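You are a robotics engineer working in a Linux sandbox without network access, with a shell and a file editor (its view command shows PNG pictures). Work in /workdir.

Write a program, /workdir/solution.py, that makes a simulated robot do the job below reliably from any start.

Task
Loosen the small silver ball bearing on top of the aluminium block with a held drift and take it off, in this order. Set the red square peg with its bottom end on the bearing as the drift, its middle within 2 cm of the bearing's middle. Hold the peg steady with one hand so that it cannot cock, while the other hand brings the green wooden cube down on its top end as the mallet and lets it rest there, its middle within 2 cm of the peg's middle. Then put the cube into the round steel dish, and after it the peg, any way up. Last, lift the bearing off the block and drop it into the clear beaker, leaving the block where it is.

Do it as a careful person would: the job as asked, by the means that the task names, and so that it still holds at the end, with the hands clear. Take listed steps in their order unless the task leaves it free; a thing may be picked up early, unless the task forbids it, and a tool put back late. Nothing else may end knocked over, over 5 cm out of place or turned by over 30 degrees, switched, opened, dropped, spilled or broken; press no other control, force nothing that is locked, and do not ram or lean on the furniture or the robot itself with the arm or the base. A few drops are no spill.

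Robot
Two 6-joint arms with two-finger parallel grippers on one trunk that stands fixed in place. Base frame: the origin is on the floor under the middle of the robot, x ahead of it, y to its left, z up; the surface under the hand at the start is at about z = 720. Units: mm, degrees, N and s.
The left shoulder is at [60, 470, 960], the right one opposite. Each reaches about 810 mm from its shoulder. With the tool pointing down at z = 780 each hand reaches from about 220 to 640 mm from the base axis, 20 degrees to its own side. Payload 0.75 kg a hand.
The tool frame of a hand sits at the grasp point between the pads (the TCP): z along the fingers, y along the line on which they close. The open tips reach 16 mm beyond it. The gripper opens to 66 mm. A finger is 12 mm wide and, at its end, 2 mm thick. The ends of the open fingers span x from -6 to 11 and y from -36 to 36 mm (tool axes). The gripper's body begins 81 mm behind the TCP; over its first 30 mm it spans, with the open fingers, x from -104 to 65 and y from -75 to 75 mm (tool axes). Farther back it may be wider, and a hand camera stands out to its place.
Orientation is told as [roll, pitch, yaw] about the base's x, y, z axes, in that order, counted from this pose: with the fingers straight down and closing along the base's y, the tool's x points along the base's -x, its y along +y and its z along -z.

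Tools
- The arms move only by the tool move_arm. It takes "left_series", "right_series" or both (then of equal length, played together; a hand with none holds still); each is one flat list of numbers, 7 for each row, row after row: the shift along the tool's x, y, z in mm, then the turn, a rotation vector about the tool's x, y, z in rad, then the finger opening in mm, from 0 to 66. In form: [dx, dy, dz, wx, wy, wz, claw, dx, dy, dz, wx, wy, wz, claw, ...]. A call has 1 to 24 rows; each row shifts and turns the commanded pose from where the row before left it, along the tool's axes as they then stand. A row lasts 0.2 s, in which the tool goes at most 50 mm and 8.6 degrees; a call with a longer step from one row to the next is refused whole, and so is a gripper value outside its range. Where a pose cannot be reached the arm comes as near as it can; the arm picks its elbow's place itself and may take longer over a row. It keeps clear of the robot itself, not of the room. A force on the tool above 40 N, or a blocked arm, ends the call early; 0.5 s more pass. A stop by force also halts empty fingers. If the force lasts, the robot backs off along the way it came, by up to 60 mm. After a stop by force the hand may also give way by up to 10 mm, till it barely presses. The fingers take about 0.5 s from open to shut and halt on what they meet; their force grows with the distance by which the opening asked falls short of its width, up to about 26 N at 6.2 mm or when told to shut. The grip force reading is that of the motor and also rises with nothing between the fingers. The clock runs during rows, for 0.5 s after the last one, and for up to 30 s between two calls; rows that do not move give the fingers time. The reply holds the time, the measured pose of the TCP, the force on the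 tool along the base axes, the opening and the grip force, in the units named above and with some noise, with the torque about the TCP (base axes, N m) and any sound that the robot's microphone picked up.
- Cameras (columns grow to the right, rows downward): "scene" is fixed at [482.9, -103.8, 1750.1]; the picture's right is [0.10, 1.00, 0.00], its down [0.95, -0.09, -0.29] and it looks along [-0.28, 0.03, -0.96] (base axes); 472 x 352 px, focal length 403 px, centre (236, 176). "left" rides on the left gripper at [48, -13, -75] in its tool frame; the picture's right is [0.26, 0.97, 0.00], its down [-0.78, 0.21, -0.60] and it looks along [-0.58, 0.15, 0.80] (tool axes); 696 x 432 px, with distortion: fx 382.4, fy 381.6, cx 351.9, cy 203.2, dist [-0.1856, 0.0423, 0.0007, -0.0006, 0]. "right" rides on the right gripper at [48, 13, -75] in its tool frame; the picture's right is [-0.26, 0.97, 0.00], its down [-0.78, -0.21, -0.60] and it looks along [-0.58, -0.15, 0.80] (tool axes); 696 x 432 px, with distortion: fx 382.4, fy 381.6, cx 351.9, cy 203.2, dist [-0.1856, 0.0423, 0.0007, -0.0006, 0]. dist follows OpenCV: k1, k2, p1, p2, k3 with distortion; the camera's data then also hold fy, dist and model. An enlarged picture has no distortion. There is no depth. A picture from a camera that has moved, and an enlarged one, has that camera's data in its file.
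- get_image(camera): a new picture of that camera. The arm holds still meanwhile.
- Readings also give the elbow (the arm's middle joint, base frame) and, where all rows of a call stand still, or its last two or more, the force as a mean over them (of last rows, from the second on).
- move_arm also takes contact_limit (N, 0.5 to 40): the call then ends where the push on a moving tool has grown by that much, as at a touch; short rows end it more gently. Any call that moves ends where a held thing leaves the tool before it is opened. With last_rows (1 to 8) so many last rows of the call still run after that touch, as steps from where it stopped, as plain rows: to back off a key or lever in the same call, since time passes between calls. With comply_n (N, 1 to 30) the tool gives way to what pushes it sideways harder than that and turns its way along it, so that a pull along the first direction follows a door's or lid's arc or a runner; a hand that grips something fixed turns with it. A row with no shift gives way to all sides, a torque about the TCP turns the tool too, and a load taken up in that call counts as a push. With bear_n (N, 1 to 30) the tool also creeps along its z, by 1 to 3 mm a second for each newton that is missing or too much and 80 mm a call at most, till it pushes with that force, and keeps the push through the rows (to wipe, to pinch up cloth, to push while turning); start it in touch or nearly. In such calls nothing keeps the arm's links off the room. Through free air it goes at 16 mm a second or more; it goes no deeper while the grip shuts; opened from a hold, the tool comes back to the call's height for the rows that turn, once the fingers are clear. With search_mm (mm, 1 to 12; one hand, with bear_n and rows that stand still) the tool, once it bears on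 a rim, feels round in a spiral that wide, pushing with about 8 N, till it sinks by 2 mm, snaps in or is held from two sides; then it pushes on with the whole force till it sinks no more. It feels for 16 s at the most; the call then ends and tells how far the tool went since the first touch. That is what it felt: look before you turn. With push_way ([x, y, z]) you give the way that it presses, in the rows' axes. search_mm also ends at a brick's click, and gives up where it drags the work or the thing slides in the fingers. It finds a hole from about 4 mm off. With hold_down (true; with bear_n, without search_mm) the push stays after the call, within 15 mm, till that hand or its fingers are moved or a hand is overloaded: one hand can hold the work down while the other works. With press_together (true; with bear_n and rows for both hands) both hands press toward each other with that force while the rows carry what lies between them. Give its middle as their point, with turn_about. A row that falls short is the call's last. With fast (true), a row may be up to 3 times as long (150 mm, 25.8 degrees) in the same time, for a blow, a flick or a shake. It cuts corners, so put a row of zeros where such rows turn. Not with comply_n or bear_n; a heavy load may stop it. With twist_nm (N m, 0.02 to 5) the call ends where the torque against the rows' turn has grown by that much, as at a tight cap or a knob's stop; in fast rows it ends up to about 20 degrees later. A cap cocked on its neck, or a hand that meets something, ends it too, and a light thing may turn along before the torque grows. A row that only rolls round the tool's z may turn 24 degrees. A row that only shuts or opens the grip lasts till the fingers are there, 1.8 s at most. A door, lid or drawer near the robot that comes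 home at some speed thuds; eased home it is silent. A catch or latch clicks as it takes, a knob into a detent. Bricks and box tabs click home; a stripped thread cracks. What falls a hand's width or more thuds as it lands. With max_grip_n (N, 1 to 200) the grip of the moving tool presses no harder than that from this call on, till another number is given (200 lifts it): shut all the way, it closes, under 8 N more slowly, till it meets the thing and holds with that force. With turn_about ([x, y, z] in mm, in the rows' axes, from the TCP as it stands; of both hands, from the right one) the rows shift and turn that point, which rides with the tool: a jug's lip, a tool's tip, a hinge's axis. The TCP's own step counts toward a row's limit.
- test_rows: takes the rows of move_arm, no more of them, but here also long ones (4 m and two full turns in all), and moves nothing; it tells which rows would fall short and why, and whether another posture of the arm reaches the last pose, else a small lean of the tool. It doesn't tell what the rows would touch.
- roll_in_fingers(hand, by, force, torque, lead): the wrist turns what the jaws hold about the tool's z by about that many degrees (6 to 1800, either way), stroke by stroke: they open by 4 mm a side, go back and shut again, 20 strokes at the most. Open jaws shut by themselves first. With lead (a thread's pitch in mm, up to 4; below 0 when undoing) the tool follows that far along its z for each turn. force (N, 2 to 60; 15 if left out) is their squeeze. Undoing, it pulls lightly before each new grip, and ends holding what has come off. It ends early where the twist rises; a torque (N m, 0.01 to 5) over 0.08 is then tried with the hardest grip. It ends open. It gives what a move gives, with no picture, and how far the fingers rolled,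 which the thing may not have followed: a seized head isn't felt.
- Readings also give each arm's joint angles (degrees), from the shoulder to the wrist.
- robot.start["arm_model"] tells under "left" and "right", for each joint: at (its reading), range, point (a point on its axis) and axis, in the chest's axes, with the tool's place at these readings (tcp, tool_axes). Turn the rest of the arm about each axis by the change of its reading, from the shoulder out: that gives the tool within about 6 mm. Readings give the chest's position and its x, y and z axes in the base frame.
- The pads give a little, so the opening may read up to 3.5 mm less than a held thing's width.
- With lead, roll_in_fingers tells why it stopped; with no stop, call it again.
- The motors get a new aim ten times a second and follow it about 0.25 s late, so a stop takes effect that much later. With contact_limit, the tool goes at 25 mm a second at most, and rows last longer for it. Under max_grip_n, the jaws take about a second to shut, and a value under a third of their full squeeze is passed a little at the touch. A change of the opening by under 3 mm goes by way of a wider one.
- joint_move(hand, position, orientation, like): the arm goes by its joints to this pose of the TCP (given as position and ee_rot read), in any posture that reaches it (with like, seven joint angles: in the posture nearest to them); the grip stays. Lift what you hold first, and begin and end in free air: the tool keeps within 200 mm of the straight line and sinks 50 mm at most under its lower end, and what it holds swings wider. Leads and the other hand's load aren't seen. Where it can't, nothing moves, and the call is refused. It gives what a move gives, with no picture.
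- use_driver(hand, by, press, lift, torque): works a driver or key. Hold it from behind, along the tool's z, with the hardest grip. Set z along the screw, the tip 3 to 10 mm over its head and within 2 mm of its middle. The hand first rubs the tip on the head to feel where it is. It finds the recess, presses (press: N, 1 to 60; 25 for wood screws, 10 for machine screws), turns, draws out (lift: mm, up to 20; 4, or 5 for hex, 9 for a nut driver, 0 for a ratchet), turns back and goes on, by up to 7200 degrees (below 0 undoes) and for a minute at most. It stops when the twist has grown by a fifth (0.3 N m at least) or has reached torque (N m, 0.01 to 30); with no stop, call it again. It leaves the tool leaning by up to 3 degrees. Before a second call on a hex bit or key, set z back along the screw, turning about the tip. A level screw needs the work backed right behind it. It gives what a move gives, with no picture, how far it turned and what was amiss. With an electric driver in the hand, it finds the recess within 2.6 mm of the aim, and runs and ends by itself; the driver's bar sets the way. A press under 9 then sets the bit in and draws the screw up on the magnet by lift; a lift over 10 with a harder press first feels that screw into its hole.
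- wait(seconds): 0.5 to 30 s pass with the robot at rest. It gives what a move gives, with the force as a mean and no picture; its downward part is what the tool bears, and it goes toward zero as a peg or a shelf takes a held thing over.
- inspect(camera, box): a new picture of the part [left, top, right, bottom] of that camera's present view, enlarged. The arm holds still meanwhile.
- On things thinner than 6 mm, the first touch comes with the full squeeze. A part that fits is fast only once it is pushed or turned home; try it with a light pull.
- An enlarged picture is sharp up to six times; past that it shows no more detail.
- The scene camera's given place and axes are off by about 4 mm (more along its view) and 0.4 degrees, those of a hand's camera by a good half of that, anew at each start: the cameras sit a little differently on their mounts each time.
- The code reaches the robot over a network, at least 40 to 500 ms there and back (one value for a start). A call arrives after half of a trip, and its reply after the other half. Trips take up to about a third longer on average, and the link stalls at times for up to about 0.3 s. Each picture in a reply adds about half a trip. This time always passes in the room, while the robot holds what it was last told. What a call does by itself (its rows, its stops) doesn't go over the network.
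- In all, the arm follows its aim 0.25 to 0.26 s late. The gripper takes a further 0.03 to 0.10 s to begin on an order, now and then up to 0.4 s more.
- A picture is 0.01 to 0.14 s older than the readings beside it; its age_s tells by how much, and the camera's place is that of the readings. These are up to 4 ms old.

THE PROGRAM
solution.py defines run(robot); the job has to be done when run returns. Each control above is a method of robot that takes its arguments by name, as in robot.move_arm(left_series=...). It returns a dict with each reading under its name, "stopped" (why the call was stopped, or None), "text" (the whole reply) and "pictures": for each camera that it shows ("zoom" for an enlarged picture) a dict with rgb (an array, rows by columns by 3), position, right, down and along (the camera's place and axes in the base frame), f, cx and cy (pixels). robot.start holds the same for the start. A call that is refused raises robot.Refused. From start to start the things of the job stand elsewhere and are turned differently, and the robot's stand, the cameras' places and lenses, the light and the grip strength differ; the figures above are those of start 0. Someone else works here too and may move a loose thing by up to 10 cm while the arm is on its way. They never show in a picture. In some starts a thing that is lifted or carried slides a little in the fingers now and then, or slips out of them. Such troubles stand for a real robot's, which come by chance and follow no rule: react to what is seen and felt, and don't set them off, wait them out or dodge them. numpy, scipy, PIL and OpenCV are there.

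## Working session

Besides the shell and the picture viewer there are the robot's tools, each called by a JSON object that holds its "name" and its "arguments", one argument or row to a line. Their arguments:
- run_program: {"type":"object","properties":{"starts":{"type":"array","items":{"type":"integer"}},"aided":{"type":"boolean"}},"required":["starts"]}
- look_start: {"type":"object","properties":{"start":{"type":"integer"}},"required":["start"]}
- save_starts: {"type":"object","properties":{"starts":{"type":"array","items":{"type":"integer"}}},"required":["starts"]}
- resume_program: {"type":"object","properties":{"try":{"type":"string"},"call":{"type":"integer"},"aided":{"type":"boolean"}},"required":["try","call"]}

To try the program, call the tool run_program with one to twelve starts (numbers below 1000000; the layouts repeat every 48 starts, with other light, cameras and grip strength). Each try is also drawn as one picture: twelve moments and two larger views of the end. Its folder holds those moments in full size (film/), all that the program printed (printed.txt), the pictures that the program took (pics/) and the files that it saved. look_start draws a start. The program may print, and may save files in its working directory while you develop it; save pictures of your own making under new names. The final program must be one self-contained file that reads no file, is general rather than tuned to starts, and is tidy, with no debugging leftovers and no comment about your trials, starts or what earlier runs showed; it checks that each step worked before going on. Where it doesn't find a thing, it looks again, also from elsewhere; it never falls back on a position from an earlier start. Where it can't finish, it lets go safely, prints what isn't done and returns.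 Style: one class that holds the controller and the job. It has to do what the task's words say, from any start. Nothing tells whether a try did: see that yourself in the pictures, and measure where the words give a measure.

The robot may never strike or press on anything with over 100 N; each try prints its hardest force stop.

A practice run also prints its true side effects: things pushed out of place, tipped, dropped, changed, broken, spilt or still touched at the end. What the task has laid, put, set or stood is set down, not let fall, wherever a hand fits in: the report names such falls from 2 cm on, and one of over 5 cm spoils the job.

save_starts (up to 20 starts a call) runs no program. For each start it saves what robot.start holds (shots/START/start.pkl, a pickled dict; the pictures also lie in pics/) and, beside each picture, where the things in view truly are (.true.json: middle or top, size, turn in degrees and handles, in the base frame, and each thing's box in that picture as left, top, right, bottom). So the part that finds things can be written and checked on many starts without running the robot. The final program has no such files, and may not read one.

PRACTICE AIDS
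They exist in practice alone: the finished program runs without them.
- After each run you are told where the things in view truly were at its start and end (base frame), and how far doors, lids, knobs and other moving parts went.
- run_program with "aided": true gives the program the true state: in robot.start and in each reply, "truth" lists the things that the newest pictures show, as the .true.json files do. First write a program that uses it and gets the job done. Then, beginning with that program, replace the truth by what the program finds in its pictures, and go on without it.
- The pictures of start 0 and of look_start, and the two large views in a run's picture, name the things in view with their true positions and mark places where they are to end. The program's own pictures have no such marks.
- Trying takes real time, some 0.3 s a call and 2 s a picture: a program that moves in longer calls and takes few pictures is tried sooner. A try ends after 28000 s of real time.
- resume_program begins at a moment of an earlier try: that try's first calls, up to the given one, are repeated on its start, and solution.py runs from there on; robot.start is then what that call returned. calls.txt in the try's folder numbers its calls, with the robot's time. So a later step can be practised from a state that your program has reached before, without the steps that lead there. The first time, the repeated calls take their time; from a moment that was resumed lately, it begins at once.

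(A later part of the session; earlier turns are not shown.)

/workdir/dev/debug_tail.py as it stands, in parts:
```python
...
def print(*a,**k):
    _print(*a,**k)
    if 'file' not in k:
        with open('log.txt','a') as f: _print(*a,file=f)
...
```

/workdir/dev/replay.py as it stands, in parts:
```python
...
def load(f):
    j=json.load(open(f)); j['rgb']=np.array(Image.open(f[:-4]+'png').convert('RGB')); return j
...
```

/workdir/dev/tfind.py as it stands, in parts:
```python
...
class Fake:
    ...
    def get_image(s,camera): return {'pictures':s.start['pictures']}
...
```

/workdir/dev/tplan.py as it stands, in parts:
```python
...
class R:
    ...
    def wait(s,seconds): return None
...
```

```bash
cd /workdir && sed -n 1240,1650p solution.py
```

```text
        if path is None:
            raise RuntimeError(f'the {hand} arm has no free way')
        return path

    # ---------------------------------------------------------------- moving

    def swing(self, hand, q):
        """Go by the robot's own joint move, which also makes the commanded pose known."""
        T = arm_chain(hand, q - joint_lag(hand, q)[0])[0]
        angles = Rotation.from_matrix(T[:3, :3] @ TOOL_DOWN).as_euler('xyz', degrees=True)
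        self.read(self.robot.joint_move(hand=hand, position=T[:3, 3].tolist(), orientation=angles.tolist(),
                                        like=np.insert(q, 2, 0).tolist()))
        self.command[hand] = T

    def send(self, hand, commands, openings):
        """Play commanded tool poses and finger openings, as rows."""
        rows, previous = [], self.command[hand]
        for command, opening in zip(commands, openings):
            step = difference(command, previous)
            parts = int(max(np.linalg.norm(step[:3]) / 48, np.linalg.norm(step[3:]) / 8.3)) + 1
            for _ in range(parts):
                local = np.radians(previous[:3, :3].T @ step[3:] / parts)
                row = [*(previous[:3, :3].T @ step[:3] / parts), *local, opening]
                previous = nudge(previous, step / parts)
                rows.append(([float(value) for value in row], previous))
        for first in range(0, len(rows), 24):
            batch, before = rows[first:first + 24], self.tool(hand)
            reply = self.robot.move_arm(**{hand + '_series': [value for row, _ in batch for value in row]})
            self.command[hand], self.opening[hand] = batch[-1][1], batch[-1][0][6]
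            self.read(reply)
            self.forget_flex(hand, *apart(self.tool(hand), before))
            if reply['stopped']:
                self.command[hand] = self.tool_reading(reply, hand)
                self.swing(hand, self.q[hand])
                raise RuntimeError(f"the {hand} arm was stopped ({reply['stopped']})")
            if self.load[hand] and self.opening[hand] == 0 and not self.grips(hand, self.load[hand]):
                raise RuntimeError(f'the {self.load[hand]} has slipped')

    def follow(self, hand, path, pace, start=None):
        """Follow joint angles at up to pace mm a row, commanding ahead of sag and friction.

        The last command leaves the friction out, so that the arm at rest doesn't creep on.
        Returns the way in which each joint last turned.
        """
        path = np.vstack([self.q[hand] if start is None else start, path])
        tools = arm_chain(hand, path)[0]
        distance, angle = apart(tools[1:], tools[:-1])
        effort = np.max([distance / pace, angle / 6, np.abs(np.diff(path, axis=0)).max(1) / 6], axis=0)
        effort = np.append(0, np.cumsum(effort))
        phases = np.linspace(0, np.pi, int(1.6 * effort[-1]) + 3)
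        aims = np.column_stack([np.interp(effort[-1] * (1 - np.cos(phases)) / 2, effort, joint)
                                for joint in path.T])

        def command(q, way):
            sag, band = joint_lag(hand, q)
            trim = (self.trim[hand] * [1 - way, 1 + way]).sum(0) / 2
            return arm_chain(hand, q - sag + band * way - trim)[0]

        commands, way = [], np.zeros(6)
        for before, q in zip(aims, aims[1:]):
            way = np.clip(way + (q - before) / 0.06, -1, 1)
            commands.append(command(q, way))
        commands += 3 * commands[-1:] + [command(aims[-1], np.zeros(6))]
        self.send(hand, commands, [self.opening[hand]] * len(commands))
        return way

    def move(self, hand, path, pace):
        """Follow a path through free air, and learn from what it missed."""
        way = self.follow(hand, path, pace)
        miss = np.clip(self.q[hand] - path[-1], -0.5, 0.5)
        self.trim[hand] = np.clip(self.trim[hand] + 0.4 * miss * [1 - way, 1 + way], -0.7, 0.7)

    def straight(self, hand, start, T):
        """The joint angles along the straight line from one tool pose to another."""
        path = self.solve(hand, np.array([nudge(start, share * difference(T, start))
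                                          for share in np.linspace(0, 1, 7)[1:]]))
        if np.isnan(path).any():
            raise RuntimeError(f'the {hand} arm cannot reach that far')
        return path

    def reach(self, hand, T, within=1.2):
        """Go straight to a nearby pose, and correct a miss of more than within mm sideways."""
        for _ in range(3):
            self.move(hand, self.straight(hand, self.tool(hand), T), 10)
            miss = difference(self.tool(hand), T)
            if np.hypot(miss[0], miss[1]) < within and abs(miss[2]) < 2.5 * within:
                return

    def lower(self, hand, T):
        """Sink to a pose and on, until something underneath holds the hand back."""
        aim, start = self.tool(hand), None
        for above in (4, 1, -1, -3, -5, -7, -9, -11, -13):
            height, step = self.tool(hand)[2, 3], aim[2, 3] - T[2, 3] - above
            path = self.straight(hand, aim, shifted(T, above * UP))
            self.follow(hand, path, 3, start)
            aim, start = shifted(T, above * UP), path[-1]
            now = self.tool(hand)[2, 3]
            if height - now < 0.35 * step and now - aim[2, 3] > 1.5 + np.clip(now - T[2, 3], 0, 4):
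                return
        raise RuntimeError(f'the {hand} hand met nothing to rest on')

    def back_off(self, hand):
        """Draw the hand out of close quarters, the way that has most room."""
        T, burden = self.tool(hand), self.burden(hand)
        steps = np.arange(8, 41, 8)[:, None]
        if self.load[hand]:
            veers = np.vstack([np.zeros(3), 0.6 * turn(2, np.arange(0, 360, 45))[..., 0]])
            shifts = [steps * UP + np.maximum(steps - 12, 0) * veer for veer in veers]
        else:
            shifts = [1.2 * steps * way for way in (UP, -T[:3, 2], unit(UP - T[:3, 2]))]
        paths = [self.solve(hand, shifted(T, shift)) for shift in shifts]
        paths = [path for path in paths if not np.isnan(path).any()]
        rooms = [np.minimum(self.clearance(hand, path, *burden), 25) for path in paths]
        merits = [room.min() + room.mean() / 3 - min(strain(path[-1]), 4) for room, path in zip(rooms, paths)]
        if paths:
            self.move(hand, paths[np.argmax(merits)], 10)

    def travel(self, hand, T, opening=WIDE_OPEN):
        """Go to a pose by a free route; empty fingers take on the opening once they are clear."""
        distance, angle = apart(T, self.tool(hand))
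        if distance + angle > 40 and self.clearance(hand, self.q[hand][None], *self.burden(hand))[0] < 14:
            self.back_off(hand)
        if not self.load[hand] and self.opening[hand] != opening:
            self.set_fingers(hand, [opening] * 2)
        goal = self.solve(hand, T)
        if np.isnan(goal).any():
            raise RuntimeError(f'the {hand} arm cannot reach that far')
        self.move(hand, self.route(hand, goal), 24 if self.load[hand] else 36)

    def park(self, hand):
        if apart(self.tool(hand), lookout(hand))[0] > 40:
            self.travel(hand, lookout(hand))

    def set_fingers(self, hand, openings):
        self.send(hand, [self.command[hand]] * len(openings), openings)

    def open_fingers(self, hand, opening):
        self.set_fingers(hand, [*np.arange(max(self.width[hand] - 3, 0), opening - 3, 4), opening, opening])

    def grips(self, hand, name):
        return -4.5 < self.width[hand] - SIZE[name][0] < 2.5

    # ----------------------------------------------------------------- steps

    def clear_view(self):
        """Take both hands from their first places to the lookouts, upward first if anything is near."""
        for hand in HANDS:
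            raised = self.solve(hand, shifted(self.tool(hand), 120 * UP))
            reachable = raised[2] > 25      # the elbow stays bent
            if reachable and self.clearance(hand, self.q[hand][None], WIDE_OPEN)[0] < 30:
                self.swing(hand, raised)
            self.swing(hand, self.solve(hand, lookout(hand)))

    def watch(self, hand, name, near):
        """Go where the hand's camera sees a thing, and make sure of its place."""
        tried = []
        for T in self.viewpoints(hand, name, near):
            if len(tried) < 2 and all(apart(T, earlier)[0] > 50 for earlier in tried):
                tried.append(T)
                self.travel(hand, T)
                self.glance()
                if self.look(hand, name)[name]:
                    return
        self.suspect(name)
        raise RuntimeError(f'the {hand} camera does not see the {name} in its place')

    def grasp(self, hand, name, T):
        """Bring the fingers round a thing, guided by the hand's camera, and shut them."""
        hold, opening = inverse(self.where(name)) @ T, self.roomy_opening(hand, name, T)
        if sum(apart(T, self.tool(hand))) > 20:
            self.watch(hand, name, backed_off(T))
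            self.travel(hand, backed_off(self.where(name) @ hold), opening)
            if self.look(hand, name)[name] is False:
                raise RuntimeError(f'the {name} is not where it was')
        above = 6 * UP if name == 'bearing' else 0
        for _ in range(3):
            self.reach(hand, shifted(self.where(name) @ hold, above))
            if self.look(hand, name)[name] is False:
                raise RuntimeError(f'the {name} is not between the fingers')
            if np.linalg.norm(difference(self.tool(hand), self.where(name) @ hold)[:2]) < 1.6:
                break
        if name == 'bearing':
            self.lower(hand, self.where(name) @ hold)
        width = SIZE[name][0]
        self.set_fingers(hand, [*np.arange(min(width + 12, self.opening[hand] - 4), width - 9, -4), 0, 0])
        if not self.grips(hand, name):
            self.open_fingers(hand, opening)
            raise RuntimeError(f'the grasp of the {name} failed')

    def pick(self, name, target, hands=HANDS):
        """Lift a thing, held so that it can go to the target if that is possible; gives the hand."""
        if name != 'cube':
            self.release_peg()
        hands = [hand for hand in hands if hand != self.holder]
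        support = next((other for other in self.supports(name) if self.rests_on(name, other)), 'table')
        for tries_left in (2, 1, 0):
            choice = self.choose_grasp(name, target, hands) or self.choose_grasp(name, 'table', hands)
            if not choice:
                raise RuntimeError(f'no hand can get at the {name}')
            hand, T = choice
            self.grasp(hand, name, T)
            place = self.where(name)
            self.attach(hand, name)
            grip = self.estimate(name)
            self.back_off(hand)
            self.look(hand)
            if not tries_left or not self.slipping(hand, grip):
                return hand
            print(f'The {name} has slid to the fingertips; taking it anew.')
            self.set_down(hand, place @ inverse(self.estimate(name)))
            self.let_go(hand, support)
            hands = [hand]

    def slipping(self, hand, first_grip):
        """Whether the hand's load has slid so far that the pads are near its edge."""
        name = self.load[hand]
        grip, half = self.estimate(name), SIZE[name] / 2
        depth = -box_distance(apply(inverse(grip), PINCH[None])[0], -half, half)
        return name in BOXES and apart(grip, first_grip)[0] > 5 and depth < 9

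    def set_down(self, hand, T):
        self.reach(hand, shifted(T, 9 * UP))
        self.lower(hand, T)
        self.look(hand)

    def let_go(self, hand, target):
        """Open the fingers, and see that the load stays where it was set down."""
        name = self.load[hand]
        self.open_fingers(hand, self.roomy_opening(hand, name, self.tool(hand)))
        self.detach(hand, target)
        if target == 'beaker':
            self.loosen(name, [10, 10, 0, 0, 0, 0])
        elif self.look(hand, name)[name] is False:
            raise RuntimeError(f'the {name} did not stay on the {target}')

    def put(self, hand, target):
        """Set the hand's load down on or in the target and open the fingers, without leaving."""
        name = self.load[hand]

        def goal():
            T = self.choose_goal(hand, target)
            if T is None:
                raise RuntimeError(f'the {hand} hand cannot bring the {name} to the {target}')
            return T

        if target != 'table':
            self.watch(hand, target, shifted(goal(), 30 * UP))
        for attempt in range(3):
            self.travel(hand, shifted(goal(), 25 * UP))
            seen = self.look(hand, target)
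            if seen.get(name) is False and target != 'table':
                raise RuntimeError(f'the {name} sits wrongly in the fingers')
            if seen.get(target) is False and not attempt:
                self.watch(hand, target, self.tool(hand))
                continue
            T = goal()
            if sum(apart(shifted(T, 25 * UP), self.tool(hand))) > 25:
                continue
            if target == 'beaker':
                self.reach(hand, shifted(T, 20 * UP))
                self.reach(hand, T, 2.5)
                break
            planned = T @ self.estimate(name)
            self.set_down(hand, T)
            miss = difference(self.where(name), planned)
            seated = np.hypot(miss[0], miss[1]) < 4 and abs(miss[2]) < 5 and np.hypot(miss[3], miss[4]) < 5
            if seated or (target == 'table' and attempt):
                break
            self.reach(hand, shifted(self.tool(hand), 20 * UP), 5)
        else:
            raise RuntimeError(f'the {name} would not settle on the {target}')
        self.let_go(hand, target)

    def transfer(self, name, target):
        """Bring a thing to the target, by way of the table if one grasp won't do."""
        for _ in range(3):
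            if self.rests_on(name, target):
                return
            hand = self.pick(name, target)
            self.put(hand, 'table' if self.choose_goal(hand, target) is None else target)
            self.park(hand)
            self.release_peg()
            if self.still_there(name) is False:
                self.search(name)
        if not self.rests_on(name, target):
            raise RuntimeError(f'the {name} could not be brought to the {target}')

    def set_aside(self, name):
        self.release_peg()
        hand = self.pick(name, 'table')
        self.put(hand, 'table')
        self.park(hand)

    def lay_cube_ready(self):
        """Move the cube if it lies too near the block, or where the mallet hand can't get at it."""
        self.mallet = self.mallet or ('left' if self.where('cube')[1, 3] > 20 else 'right')
        gap = np.linalg.norm((self.where('cube') - self.where('block'))[:2, 3])
        if gap < 110 or not self.choose_grasp('cube', 'table', [self.mallet]):
            self.set_aside('cube')

    def hold_peg(self):
        """Take hold of the standing peg from the side, leaving room for the mallet."""
        hand = OTHER[self.mallet]
        tools, costs = self.rate_holds(self.where('peg'), 8)
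        if not np.isfinite(costs.min()):
            self.set_aside('peg')
            raise RuntimeError('the peg could not be held as it stood')
        self.grasp(hand, 'peg', tools[costs.argmin()])
        self.holder, self.hold = hand, self.tool(hand)
        self.steady_peg()

    def steady_peg(self):
        """Bear down lightly, so that the peg stays seated, and look at how it stands."""
        self.follow(self.holder, self.straight(self.holder, self.tool(self.holder), shifted(self.hold, -2 * UP)), 2)
        self.loosen('peg', [1.5, 1.5, 0.3, 1, 1, 2])
        if self.look(self.holder, 'peg')['peg'] is False or not self.grips(self.holder, 'peg'):
            self.release_peg()
            raise RuntimeError('the peg is not held as it should be')

    def strike(self):
        """Hold the peg with one hand while the other brings the cube to rest on it."""
        if not self.holder:
            self.hold_peg()
        self.pick('cube', 'peg', [self.mallet])
        if self.tool(self.holder)[2, 3] > self.hold[2, 3] + 0.7:
            self.steady_peg()
        self.put(self.mallet, 'peg')
        self.back_off(self.mallet)
        self.read(self.robot.wait(seconds=2))
        self.look(self.mallet, 'cube')
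        if not (self.grips(self.holder, 'peg') and self.rests_on('cube', 'peg') and self.rests_on('peg', 'bearing')):
            raise RuntimeError('the cube does not rest on the held peg')
        self.struck = True

    def release_peg(self):
        hand, self.holder = self.holder, None
        if hand:
            self.open_fingers(hand, self.roomy_opening(hand, 'peg', self.tool(hand)))
            self.loosen('peg', [1, 1, 0.3, 1, 1, 1])
            self.look(hand, 'peg')
            self.park(hand)

    def work(self):
        """Do what is left of the job, in its order."""
        self.survey()
        if not self.struck:
            if not self.rests_on('bearing', 'block') and not self.mirages['block']:
                self.suspect('block')
                self.suspects.add('bearing')
                self.survey()
            self.lay_cube_ready()
            self.transfer('bearing', 'block')
            self.transfer('peg', 'bearing')
            self.strike()
        self.transfer('cube', 'dish')
        self.transfer('peg', 'dish')
        if not self.rests_on('bearing', 'beaker'):
            self.empty_beaker = self.beaker_floor()
            self.transfer('bearing', 'beaker')
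        self.survey()
        if self.undone():
            raise RuntimeError('the last look shows that the job is not done')

    def undone(self):
        steps = [] if self.struck else ['striking the held peg on the bearing with the cube']
        return steps + [f'putting the {name} into the {target}'
                        for name, target in (('cube', 'dish'), ('peg', 'dish'), ('bearing', 'beaker'))
                        if not self.rests_on(name, target)]

    def withdraw(self, fully):
        """After a setback: set down what is still carried, and take the hands out of the way."""
        self.read(self.robot.wait(seconds=1))
        for hand in HANDS:
            self.doubt(hand)
            name = self.load[hand]
            if name and (self.opening[hand] or self.width[hand] < SIZE[name][0] - 6):
                self.last_pose[name] = self.where(name)
                self.load[hand] = None
                del self.base[name]
                self.back_off(hand)
            elif name:
                self.put(hand, 'table')
            if hand != self.holder:
                self.park(hand)
        if fully:
            self.release_peg()

    def run(self):
        """Do the job, taking it up again after a setback; at worst, let go and tell what is left."""
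        troubles = (RuntimeError, ValueError, LookupError, self.robot.Refused)
        for attempt in range(12):
            try:
                if attempt:
                    self.withdraw(fully=attempt % 2 == 0)
                else:
                    self.clear_view()
                self.work()
                print('The job is done.')
                return
            except troubles as trouble:
                print(f'Setback: {trouble}.')
        try:
            self.withdraw(fully=True)
        except troubles as trouble:
            print(f'The hands are not clear: {trouble}.')
        print('Not done:', '; '.join(self.undone()))


def run(robot):
    Job(robot).run()
```

View /workdir/runs/029_start24011/film.png

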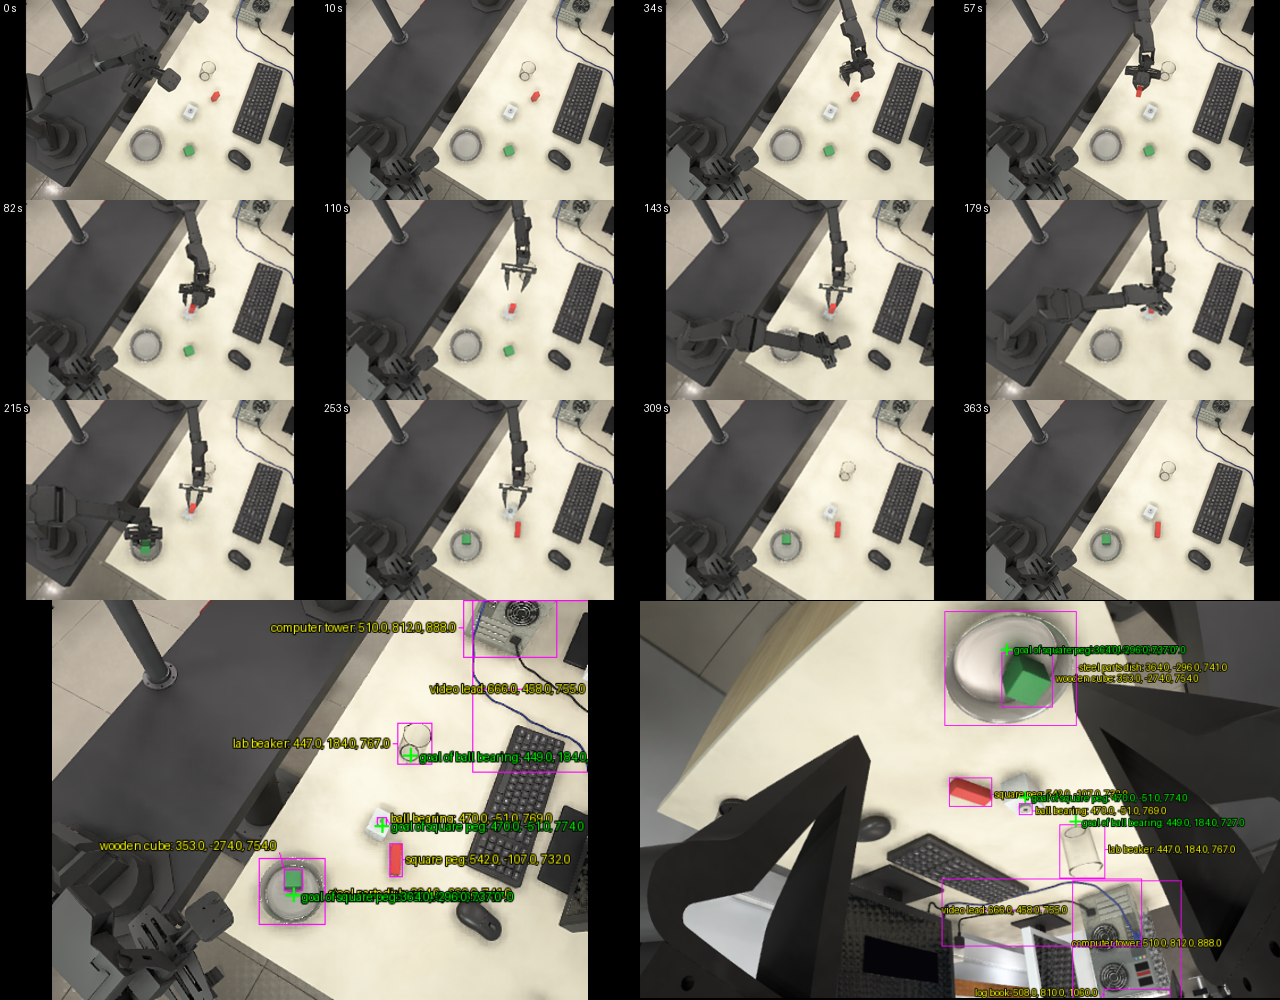

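```bash
cd /workdir && cat runs/029_start24011/calls.txt | cut -c1-150 | sed -n 95,240p; ls runs/029_start24011 runs/029_start24011/film
```

```text
95 191.9 s get_image
96 194.6 s move_arm
97 194.9 s get_image
98 198.6 s move_arm
99 198.9 s get_image
100 202.0 s move_arm
101 205.5 s move_arm
102 205.7 s get_image
103 212.5 s move_arm
104 214.9 s move_arm
105 215.2 s get_image
106 215.7 s get_image
107 221.7 s move_arm
108 222.0 s get_image
109 224.8 s move_arm
110 226.8 s move_arm
111 229.2 s move_arm
112 231.4 s move_arm
113 233.6 s move_arm
114 235.7 s move_arm
115 236.0 s get_image
116 239.3 s move_arm
117 239.6 s get_image
118 243.4 s move_arm
119 244.8 s move_arm
120 249.7 s move_arm
121 253.1 s move_arm
122 253.4 s get_image
123 255.2 s move_arm
124 261.1 s move_arm
125 264.3 s move_arm
126 264.6 s inspect
127 272.1 s move_arm
128 275.5 s move_arm
129 275.7 s get_image
130 276.2 s inspect
131 276.7 s inspect
132 277.6 s get_image
133 281.8 s inspect
134 283.9 s wait
135 289.8 s move_arm
136 293.2 s move_arm
137 293.4 s inspect
138 293.9 s inspect
139 294.4 s inspect
140 294.8 s inspect
141 295.3 s inspect
142 295.8 s inspect
143 296.2 s get_image
144 297.0 s get_image
145 299.4 s wait
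146 299.7 s inspect
147 300.1 s inspect
148 300.6 s inspect
149 301.1 s inspect
150 301.5 s inspect
151 302.0 s inspect
152 302.5 s get_image
153 303.3 s get_image
154 305.6 s wait
155 305.9 s inspect
156 306.4 s inspect
157 306.9 s inspect
158 307.3 s inspect
159 307.8 s inspect
160 308.2 s inspect
161 308.7 s get_image
162 309.5 s get_image
163 312.1 s wait
164 312.4 s inspect
165 312.9 s inspect
166 313.4 s inspect
167 313.9 s inspect
168 314.3 s inspect
169 314.8 s inspect
170 315.3 s get_image
171 316.1 s get_image
172 318.4 s wait
173 318.7 s inspect
174 319.2 s inspect
175 319.6 s inspect
176 320.1 s inspect
177 320.6 s inspect
178 321.0 s inspect
179 321.5 s get_image
180 322.1 s get_image
181 324.6 s wait
182 324.9 s inspect
183 325.4 s inspect
184 325.8 s inspect
185 326.3 s inspect
186 326.8 s inspect
187 327.2 s inspect
188 327.7 s get_image
189 328.5 s get_image
190 330.9 s wait
191 331.2 s inspect
192 331.7 s inspect
193 332.1 s inspect
194 332.6 s inspect
195 333.1 s inspect
196 333.5 s inspect
197 334.0 s get_image
198 334.7 s get_image
199 337.2 s wait
200 337.5 s inspect
201 338.1 s inspect
202 338.5 s inspect
203 339.0 s inspect
204 339.4 s inspect
205 339.9 s inspect
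206 340.4 s get_image
207 341.3 s get_image
208 343.8 s wait
209 344.0 s inspect
210 344.6 s inspect
211 345.0 s inspect
212 345.5 s inspect
213 345.9 s inspect
214 346.4 s inspect
215 346.9 s get_image
216 347.6 s get_image
217 350.0 s wait
218 350.3 s inspect
219 350.8 s inspect
220 351.3 s inspect
221 351.8 s inspect
222 352.2 s inspect
223 352.7 s inspect
224 353.2 s get_image
225 354.0 s get_image
226 356.5 s wait
227 356.8 s inspect
228 357.3 s inspect
229 357.8 s inspect
230 358.2 s inspect
231 358.7 s inspect
232 359.2 s inspect
233 359.7 s get_image
234 360.4 s get_image
235 363.0 s wait
runs/029_start24011:
calls.txt
film
film.png
pics
printed.txt
solution.py

runs/029_start24011/film:
00_0s.png
01_10s.png
02_34s.png
03_57s.png
04_82s.png
05_110s.png
06_143s.png
07_179s.png
08_215s.png
09_253s.png
10_309s.png
11_363s.png
```

```bash
cd /workdir && ls runs/029_start24011/pics | grep png | tr '\n' ' ' | cut -c1-2500; echo; sed -n 40,96p runs/029_start24011/calls.txt | tr '\n' ';'; cat dev/mont.py
```

```text
000_left.png 000_right.png 000_scene.png 004_scene.png 005_zoom.png 006_scene.png 007_zoom.png 008_zoom.png 009_zoom.png 010_zoom.png 011_zoom.png 012_scene.png 013_zoom.png 014_scene.png 015_zoom.png 016_scene.png 017_zoom.png 018_zoom.png 019_left.png 020_right.png 025_scene.png 026_left.png 029_left.png 032_left.png 036_left.png 039_scene.png 040_left.png 043_left.png 052_left.png 055_left.png 060_zoom.png 064_scene.png 065_left.png 070_left.png 074_left.png 076_left.png 080_left.png 083_scene.png 084_right.png 086_right.png 090_right.png 093_right.png 096_scene.png 097_right.png 099_right.png 106_right.png 109_right.png 112_right.png 115_scene.png 116_right.png 118_right.png 120_right.png 124_right.png 128_scene.png 129_right.png 131_right.png 139_right.png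 142_right.png 148_left.png 152_zoom.png 156_scene.png 157_zoom.png 158_zoom.png 159_scene.png 160_zoom.png 165_zoom.png 166_zoom.png 167_zoom.png 168_zoom.png 169_zoom.png 170_zoom.png 171_left.png 172_right.png 174_zoom.png 175_zoom.png 176_zoom.png 177_zoom.png 178_zoom.png 179_zoom.png 180_left.png 181_right.png 183_zoom.png 184_zoom.png 185_zoom.png 186_zoom.png 187_zoom.png 188_zoom.png 189_left.png 191_right.png 193_zoom.png 194_zoom.png 195_zoom.png 196_zoom.png 197_zoom.png 198_zoom.png 199_left.png 200_right.png 202_zoom.png 203_zoom.png 204_zoom.png 205_zoom.png 206_zoom.png 207_zoom.png 208_left.png 209_right.png 211_zoom.png 212_zoom.png 214_zoom.png 215_zoom.png 216_zoom.png 217_zoom.png 218_left.png 219_right.png 221_zoom.png 222_zoom.png 223_zoom.png 224_zoom.png 225_zoom.png 226_zoom.png 227_left.png 228_right.png 230_zoom.png 231_zoom.png 232_zoom.png 233_zoom.png 234_zoom.png 235_zoom.png 236_left.png 237_right.png 240_zoom.png 241_zoom.png 242_zoom.png 243_zoom.png 244_zoom.png 245_zoom.png 246_left.png 247_right.png 249_zoom.png 250_zoom.png 251_zoom.png 252_zoom.png 253_zoom.png 254_zoom.png 255_left.png 256_right.png 258_zoom.png 259_zoom.png 260_zoom.png 261_zoom.png 262_zoom.png 263_zoom.png 264_left.png 265_right.png 

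40 72.7 s move_arm;41 74.9 s move_arm;42 77.1 s move_arm;43 77.3 s get_image;44 81.6 s move_arm;45 81.9 s get_image;46 83.8 s move_arm;47 89.6 s move_arm;48 93.0 s move_arm;49 93.2 s inspect;50 99.9 s move_arm;51 101.7 s move_arm;52 101.9 s get_image;53 102.6 s get_image;54 104.3 s move_arm;55 110.2 s move_arm;56 113.2 s move_arm;57 113.5 s get_image;58 117.3 s move_arm;59 119.2 s move_arm;60 119.5 s get_image;61 122.0 s move_arm;62 122.2 s get_image;63 125.1 s move_arm;64 127.3 s move_arm;65 127.5 s get_image;66 133.9 s move_arm;67 134.2 s get_image;68 134.7 s get_image;69 137.2 s move_arm;70 137.4 s get_image;71 141.2 s move_arm;72 143.2 s move_arm;73 143.4 s get_image;74 146.5 s move_arm;75 149.9 s move_arm;76 150.2 s get_image;77 157.1 s move_arm;78 157.3 s get_image;79 158.0 s get_image;80 162.2 s move_arm;81 162.5 s get_image;82 165.6 s move_arm;83 168.0 s move_arm;84 170.2 s move_arm;85 172.4 s move_arm;86 174.6 s move_arm;87 174.9 s get_image;88 178.4 s move_arm;89 178.7 s get_image;90 182.4 s move_arm;91 185.1 s wait;92 185.4 s get_image;93 191.1 s move_arm;94 191.3 s get_image;95 191.9 s get_image;96 194.6 s move_arm;import sys
from PIL import Image, ImageDraw
def mont(files,out,cols=3,w=696,h=434):
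    rows=(len(files)+cols-1)//cols
    W=Image.new('RGB',(w*cols,h*rows))
    for i,f in enumerate(files):
        im=Image.open(f) if isinstance(f,str) else Image.fromarray(f)
        k=min(w/im.width,h/im.height); im=im.resize((int(im.width*k),int(im.height*k)),Image.LANCZOS)
        if isinstance(f,str): ImageDraw.Draw(im).text((3,3),'/'.join(f.split('/')[-3::2]),fill=(255,255,0))
        W.paste(im,(w*(i%cols),h*(i//cols)))
    W.save(out)
if __name__=='__main__':
    cols=int(sys.argv[1]); k=float(sys.argv[2])
    mont(sys.argv[3:],'/workdir/dev/m.png',cols,int(696*k),int(434*k))
```

```bash
cd /workdir && P=runs/029_start24011/pics; python3 dev/mont.py 3 0.8 $P/052_left.png $P/055_left.png $P/060_zoom.png $P/070_left.png $P/074_left.png $P/076_left.png $P/080_left.png $P/106_right.png $P/109_right.png $P/112_right.png $P/120_right.png $P/148_left.png
```

```text
(no output)
```

View /workdir/dev/m.png

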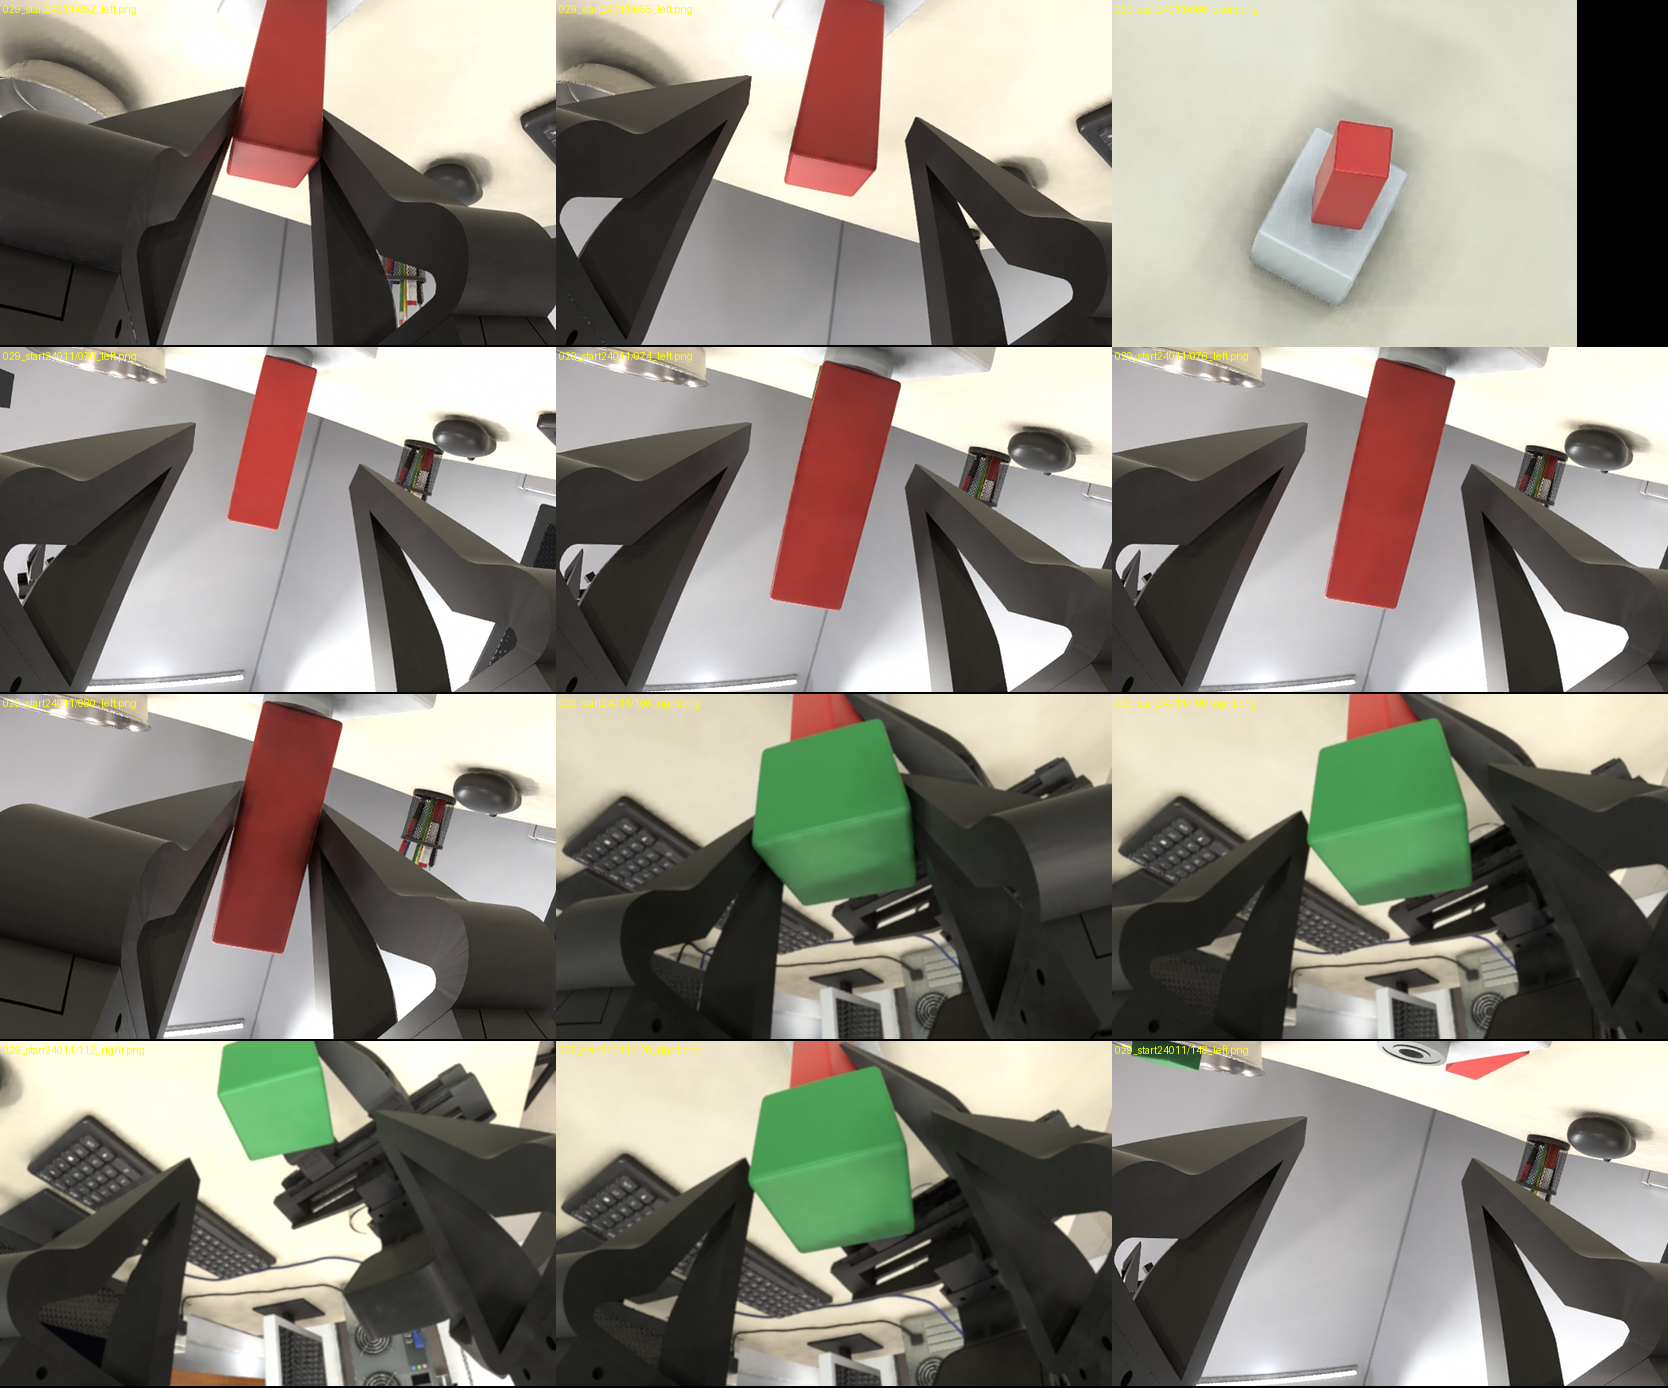

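```bash
cd /workdir && cat > dev/probe_state.py <<'EOF'
def run(robot):
    r = robot.get_image(camera='left')
    r2 = robot.get_image(camera='scene')
    w = robot.wait(seconds=1)
    print(w['text'])
    for rr in (r, r2):
        for t in rr.get('truth', []):
            if 'peg' in str(t) or 'bearing' in str(t) or 'block' in str(t): print(t)
EOF
cp dev/probe_state.py solution.py; python3 - <<'EOF'
import json
for n in ('076_left','080_left','148_left'):
    d=json.load(open(f'/workdir/runs/029_start24011/pics/{n}.json'))
    print(n,{k:d[k] for k in d if k in('position','along','right','age_s')})
EOF
```

```text
076_left {'position': [429.7, 35.6, 799.8], 'right': [0.8602, 0.4414, -0.2554], 'along': [0.4937, -0.8464, 0.1999], 'age_s': 0.074}
080_left {'position': [430.9, 34.7, 800.4], 'right': [0.8607, 0.4419, -0.2527], 'along': [0.4947, -0.8434, 0.2097], 'age_s': 0.088}
148_left {'position': [430.5, 34.1, 802.9], 'right': [0.8623, 0.4395, -0.2515], 'along': [0.4919, -0.845, 0.21], 'age_s': 0.093}
```

{"name": "resume_program", "arguments": {
  "try": "029_start24011",
  "call": 120,
  "aided": true
}}

```text
start 24011: the program ran to its end; ended at 248 s after 3 calls; force stops 0; side effects: peg small is still touched; picture: runs/030_start24011/film.png
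truly, at the start (base frame, mm): square peg middle [545.0, 82.0, 757.0], turned 135.0 degrees; ball bearing middle [470.0, -50.0, 769.0], turned -90.0 degrees; wooden cube middle [549.0, -220.0, 740.0], turned -132.0 degrees; steel parts dish middle [364.0, -296.0, 741.0], turned 40.0 degrees; lab beaker middle [447.0, 184.0, 767.0], turned -6.0 degrees; aluminium block middle [470.0, -50.0, 743.0], turned -90.0 degrees
truly, at the end (base frame, mm): square peg middle [473.0, -54.0, 814.0], turned 111.0 degrees; ball bearing middle [471.0, -51.0, 769.0], turned -90.0 degrees; wooden cube middle [352.0, -274.0, 754.0], turned -60.0 degrees; steel parts dish middle [364.0, -296.0, 741.0], turned 40.0 degrees; lab beaker middle [447.0, 184.0, 767.0], turned -6.0 degrees; aluminium block middle [470.0, -50.0, 743.0], turned -90.0 degrees; computer mouse middle [770.0, -140.0, 739.0], turned -98.0 degrees; keyboard middle [750.0, 190.0, 733.0], turned -87.0 degrees
time_s: 247.4
left_position: [474.7, -42.8, 817.7]
left_ee_rot: [-2.5, -66.7, -66.5]
left_ft_force: [-0.3, -0.9, -1.0]
left_mean force: [0.27, -0.12, -0.85]
left_torque: [0.03, -0.03, -0.01]
left_gripper_width: 22.7
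left_grasp_force: 31.9
left_joint angles: [44.3, 51.0, 0.0, 82.4, 126.2, 28.8, -139.3]
left_elbow: [253.9, 279.1, 1099.2]
right_position: [330.5, -466.3, 1041.2]
right_ee_rot: [-0.7, -18.4, 70.3]
right_ft_force: [0.3, 1.6, -2.1]
right_mean force: [0.73, 0.99, -1.9]
right_torque: [-0.09, 0.01, 0.0]
right_gripper_width: 65.6
right_grasp_force: 0.0
right_joint angles: [-12.5, -19.8, 0.0, 115.8, 18.3, 81.3, -85.1]
right_elbow: [14.7, -460.5, 1261.1]
chest position: [0.1, 0.1, 960.2]
chest axes: [[1.0, 0.0, 0.0], [0.0, 1.0, 0.0], [0.0, 0.0, 1.0]]
{'name': 'square peg', 'centre': [473.0, -54.0, 814.0], 'size': [24.0, 24.0, 75.0], 'yaw': 111.0, 'tilt': 1, 'foot_top_z': [776.0, 852.0]}
{'name': 'ball bearing', 'centre': [471.0, -51.0, 769.0], 'size': [22.0, 22.0, 7.0], 'yaw': -90.0, 'tilt': 0, 'foot_top_z': [766.0, 773.0]}
{'name': 'aluminium block', 'centre': [470.0, -50.0, 743.0], 'size': [62.0, 50.0, 46.0], 'yaw': -90.0, 'tilt': 0, 'foot_top_z': [720.0, 766.0]}
{'name': 'square peg', 'centre': [473.0, -54.0, 814.0], 'size': [24.0, 24.0, 75.0], 'yaw': 111.0, 'tilt': 1, 'foot_top_z': [776.0, 852.0]}
{'name': 'ball bearing', 'centre': [471.0, -51.0, 769.0], 'size': [22.0, 22.0, 7.0], 'yaw': -90.0, 'tilt': 0, 'foot_top_z': [766.0, 773.0]}
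{'name': 'aluminium block', 'centre': [470.0, -50.0, 743.0], 'size': [62.0, 50.0, 46.0], 'yaw': -90.0, 'tilt': 0, 'foot_top_z': [720.0, 766.0]}
```

```bash
cd /workdir && cp job.py solution.py && cat dev/strikes.py; cat mk.sh; ls runs | sed 's/_start.*//' | uniq -c | tail -8; ls dev
```

```text
import sys,glob,os,re,cv2,numpy as np
from mont import mont
ims=[]
for d in sys.argv[1:]:
    calls=[l.split() for l in open(d+'/calls.txt')]
    pics=sorted(p for p in glob.glob(d+'/pics/*.png') if not os.path.basename(p).startswith('000'))
    shots=[int(c[0]) for c in calls if c[3] in('get_image','inspect')]
    assert len(shots)==len(pics),(len(shots),len(pics))
    waits=[(int(c[0]),float(c[1])-float(calls[int(c[0])-2][1])) for c in calls if c[3]=='wait']
    n=[w for w,dt in waits if calls[w][3]=='get_image' and dt>1.9][-1]
    i=shots.index(n+1); mallet='right' if 'right' in pics[i] else 'left'; holder={'right':'left','left':'right'}[mallet]
    before=[p for p in pics[:i] if holder in os.path.basename(p)]
    print(d,n)
    for p in (before[-1] if 'Setback' not in open(d+'/printed.txt').read() else before[-1],pics[i]):
        im=cv2.imread(p)[...,::-1].copy(); cv2.putText(im,d.split('start')[1],(5,40),0,1.3,(255,0,0),3); ims.append(im)
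mont(ims,'/workdir/dev/m.png',6,320,199)
#!/bin/sh
cd /workdir; cat job.py dev/debug_tail.py $1 > solution.py; python3 -m py_compile solution.py
      9 019
     10 020
     12 021
     12 026
     12 027
      4 028
     12 029
      1 030
__pycache__
c0.pkl
c1.pkl
collect1.py
collect2.py
collect3.py
core.py
creep.py
debug_tail.py
digest.py
errm.py
errm2.py
errm3.py
fault_tail.py
fit0.pkl
fit0.py
fit_0.png
fit_1.png
fit_16.png
fit_2.png
fit_33.png
fit_7.png
job_v1.py
job_v10.py
job_v11.py
job_v2.py
job_v3.py
job_v4.py
job_v5edge.py
job_v6.py
job_v7.py
job_v8.py
job_v9.py
lag.py
lag2.py
lag3.py
m.png
m0.png
m1.png
m2.png
mkfault.py
mkslide.py
mont.py
p0.txt
p1.txt
plan_all.txt
probe_state.py
r0.pkl
r0.pkl_r1.pkl.rows
r1.pkl
rect.py
replay.py
show.py
strikes.py
summ.sh
t164.py
t33.py
t99.py
tab.py
tb2.py
tbeak.py
tblock.py
tchroma.py
tchroma2.py
tcol.py
tdish.py
tex.py
tfind.py
tips.py
tlie.py
tload.py
tpeg.py
tplan.py
treach.py
tring.py
tsight.py
tstart.py
```

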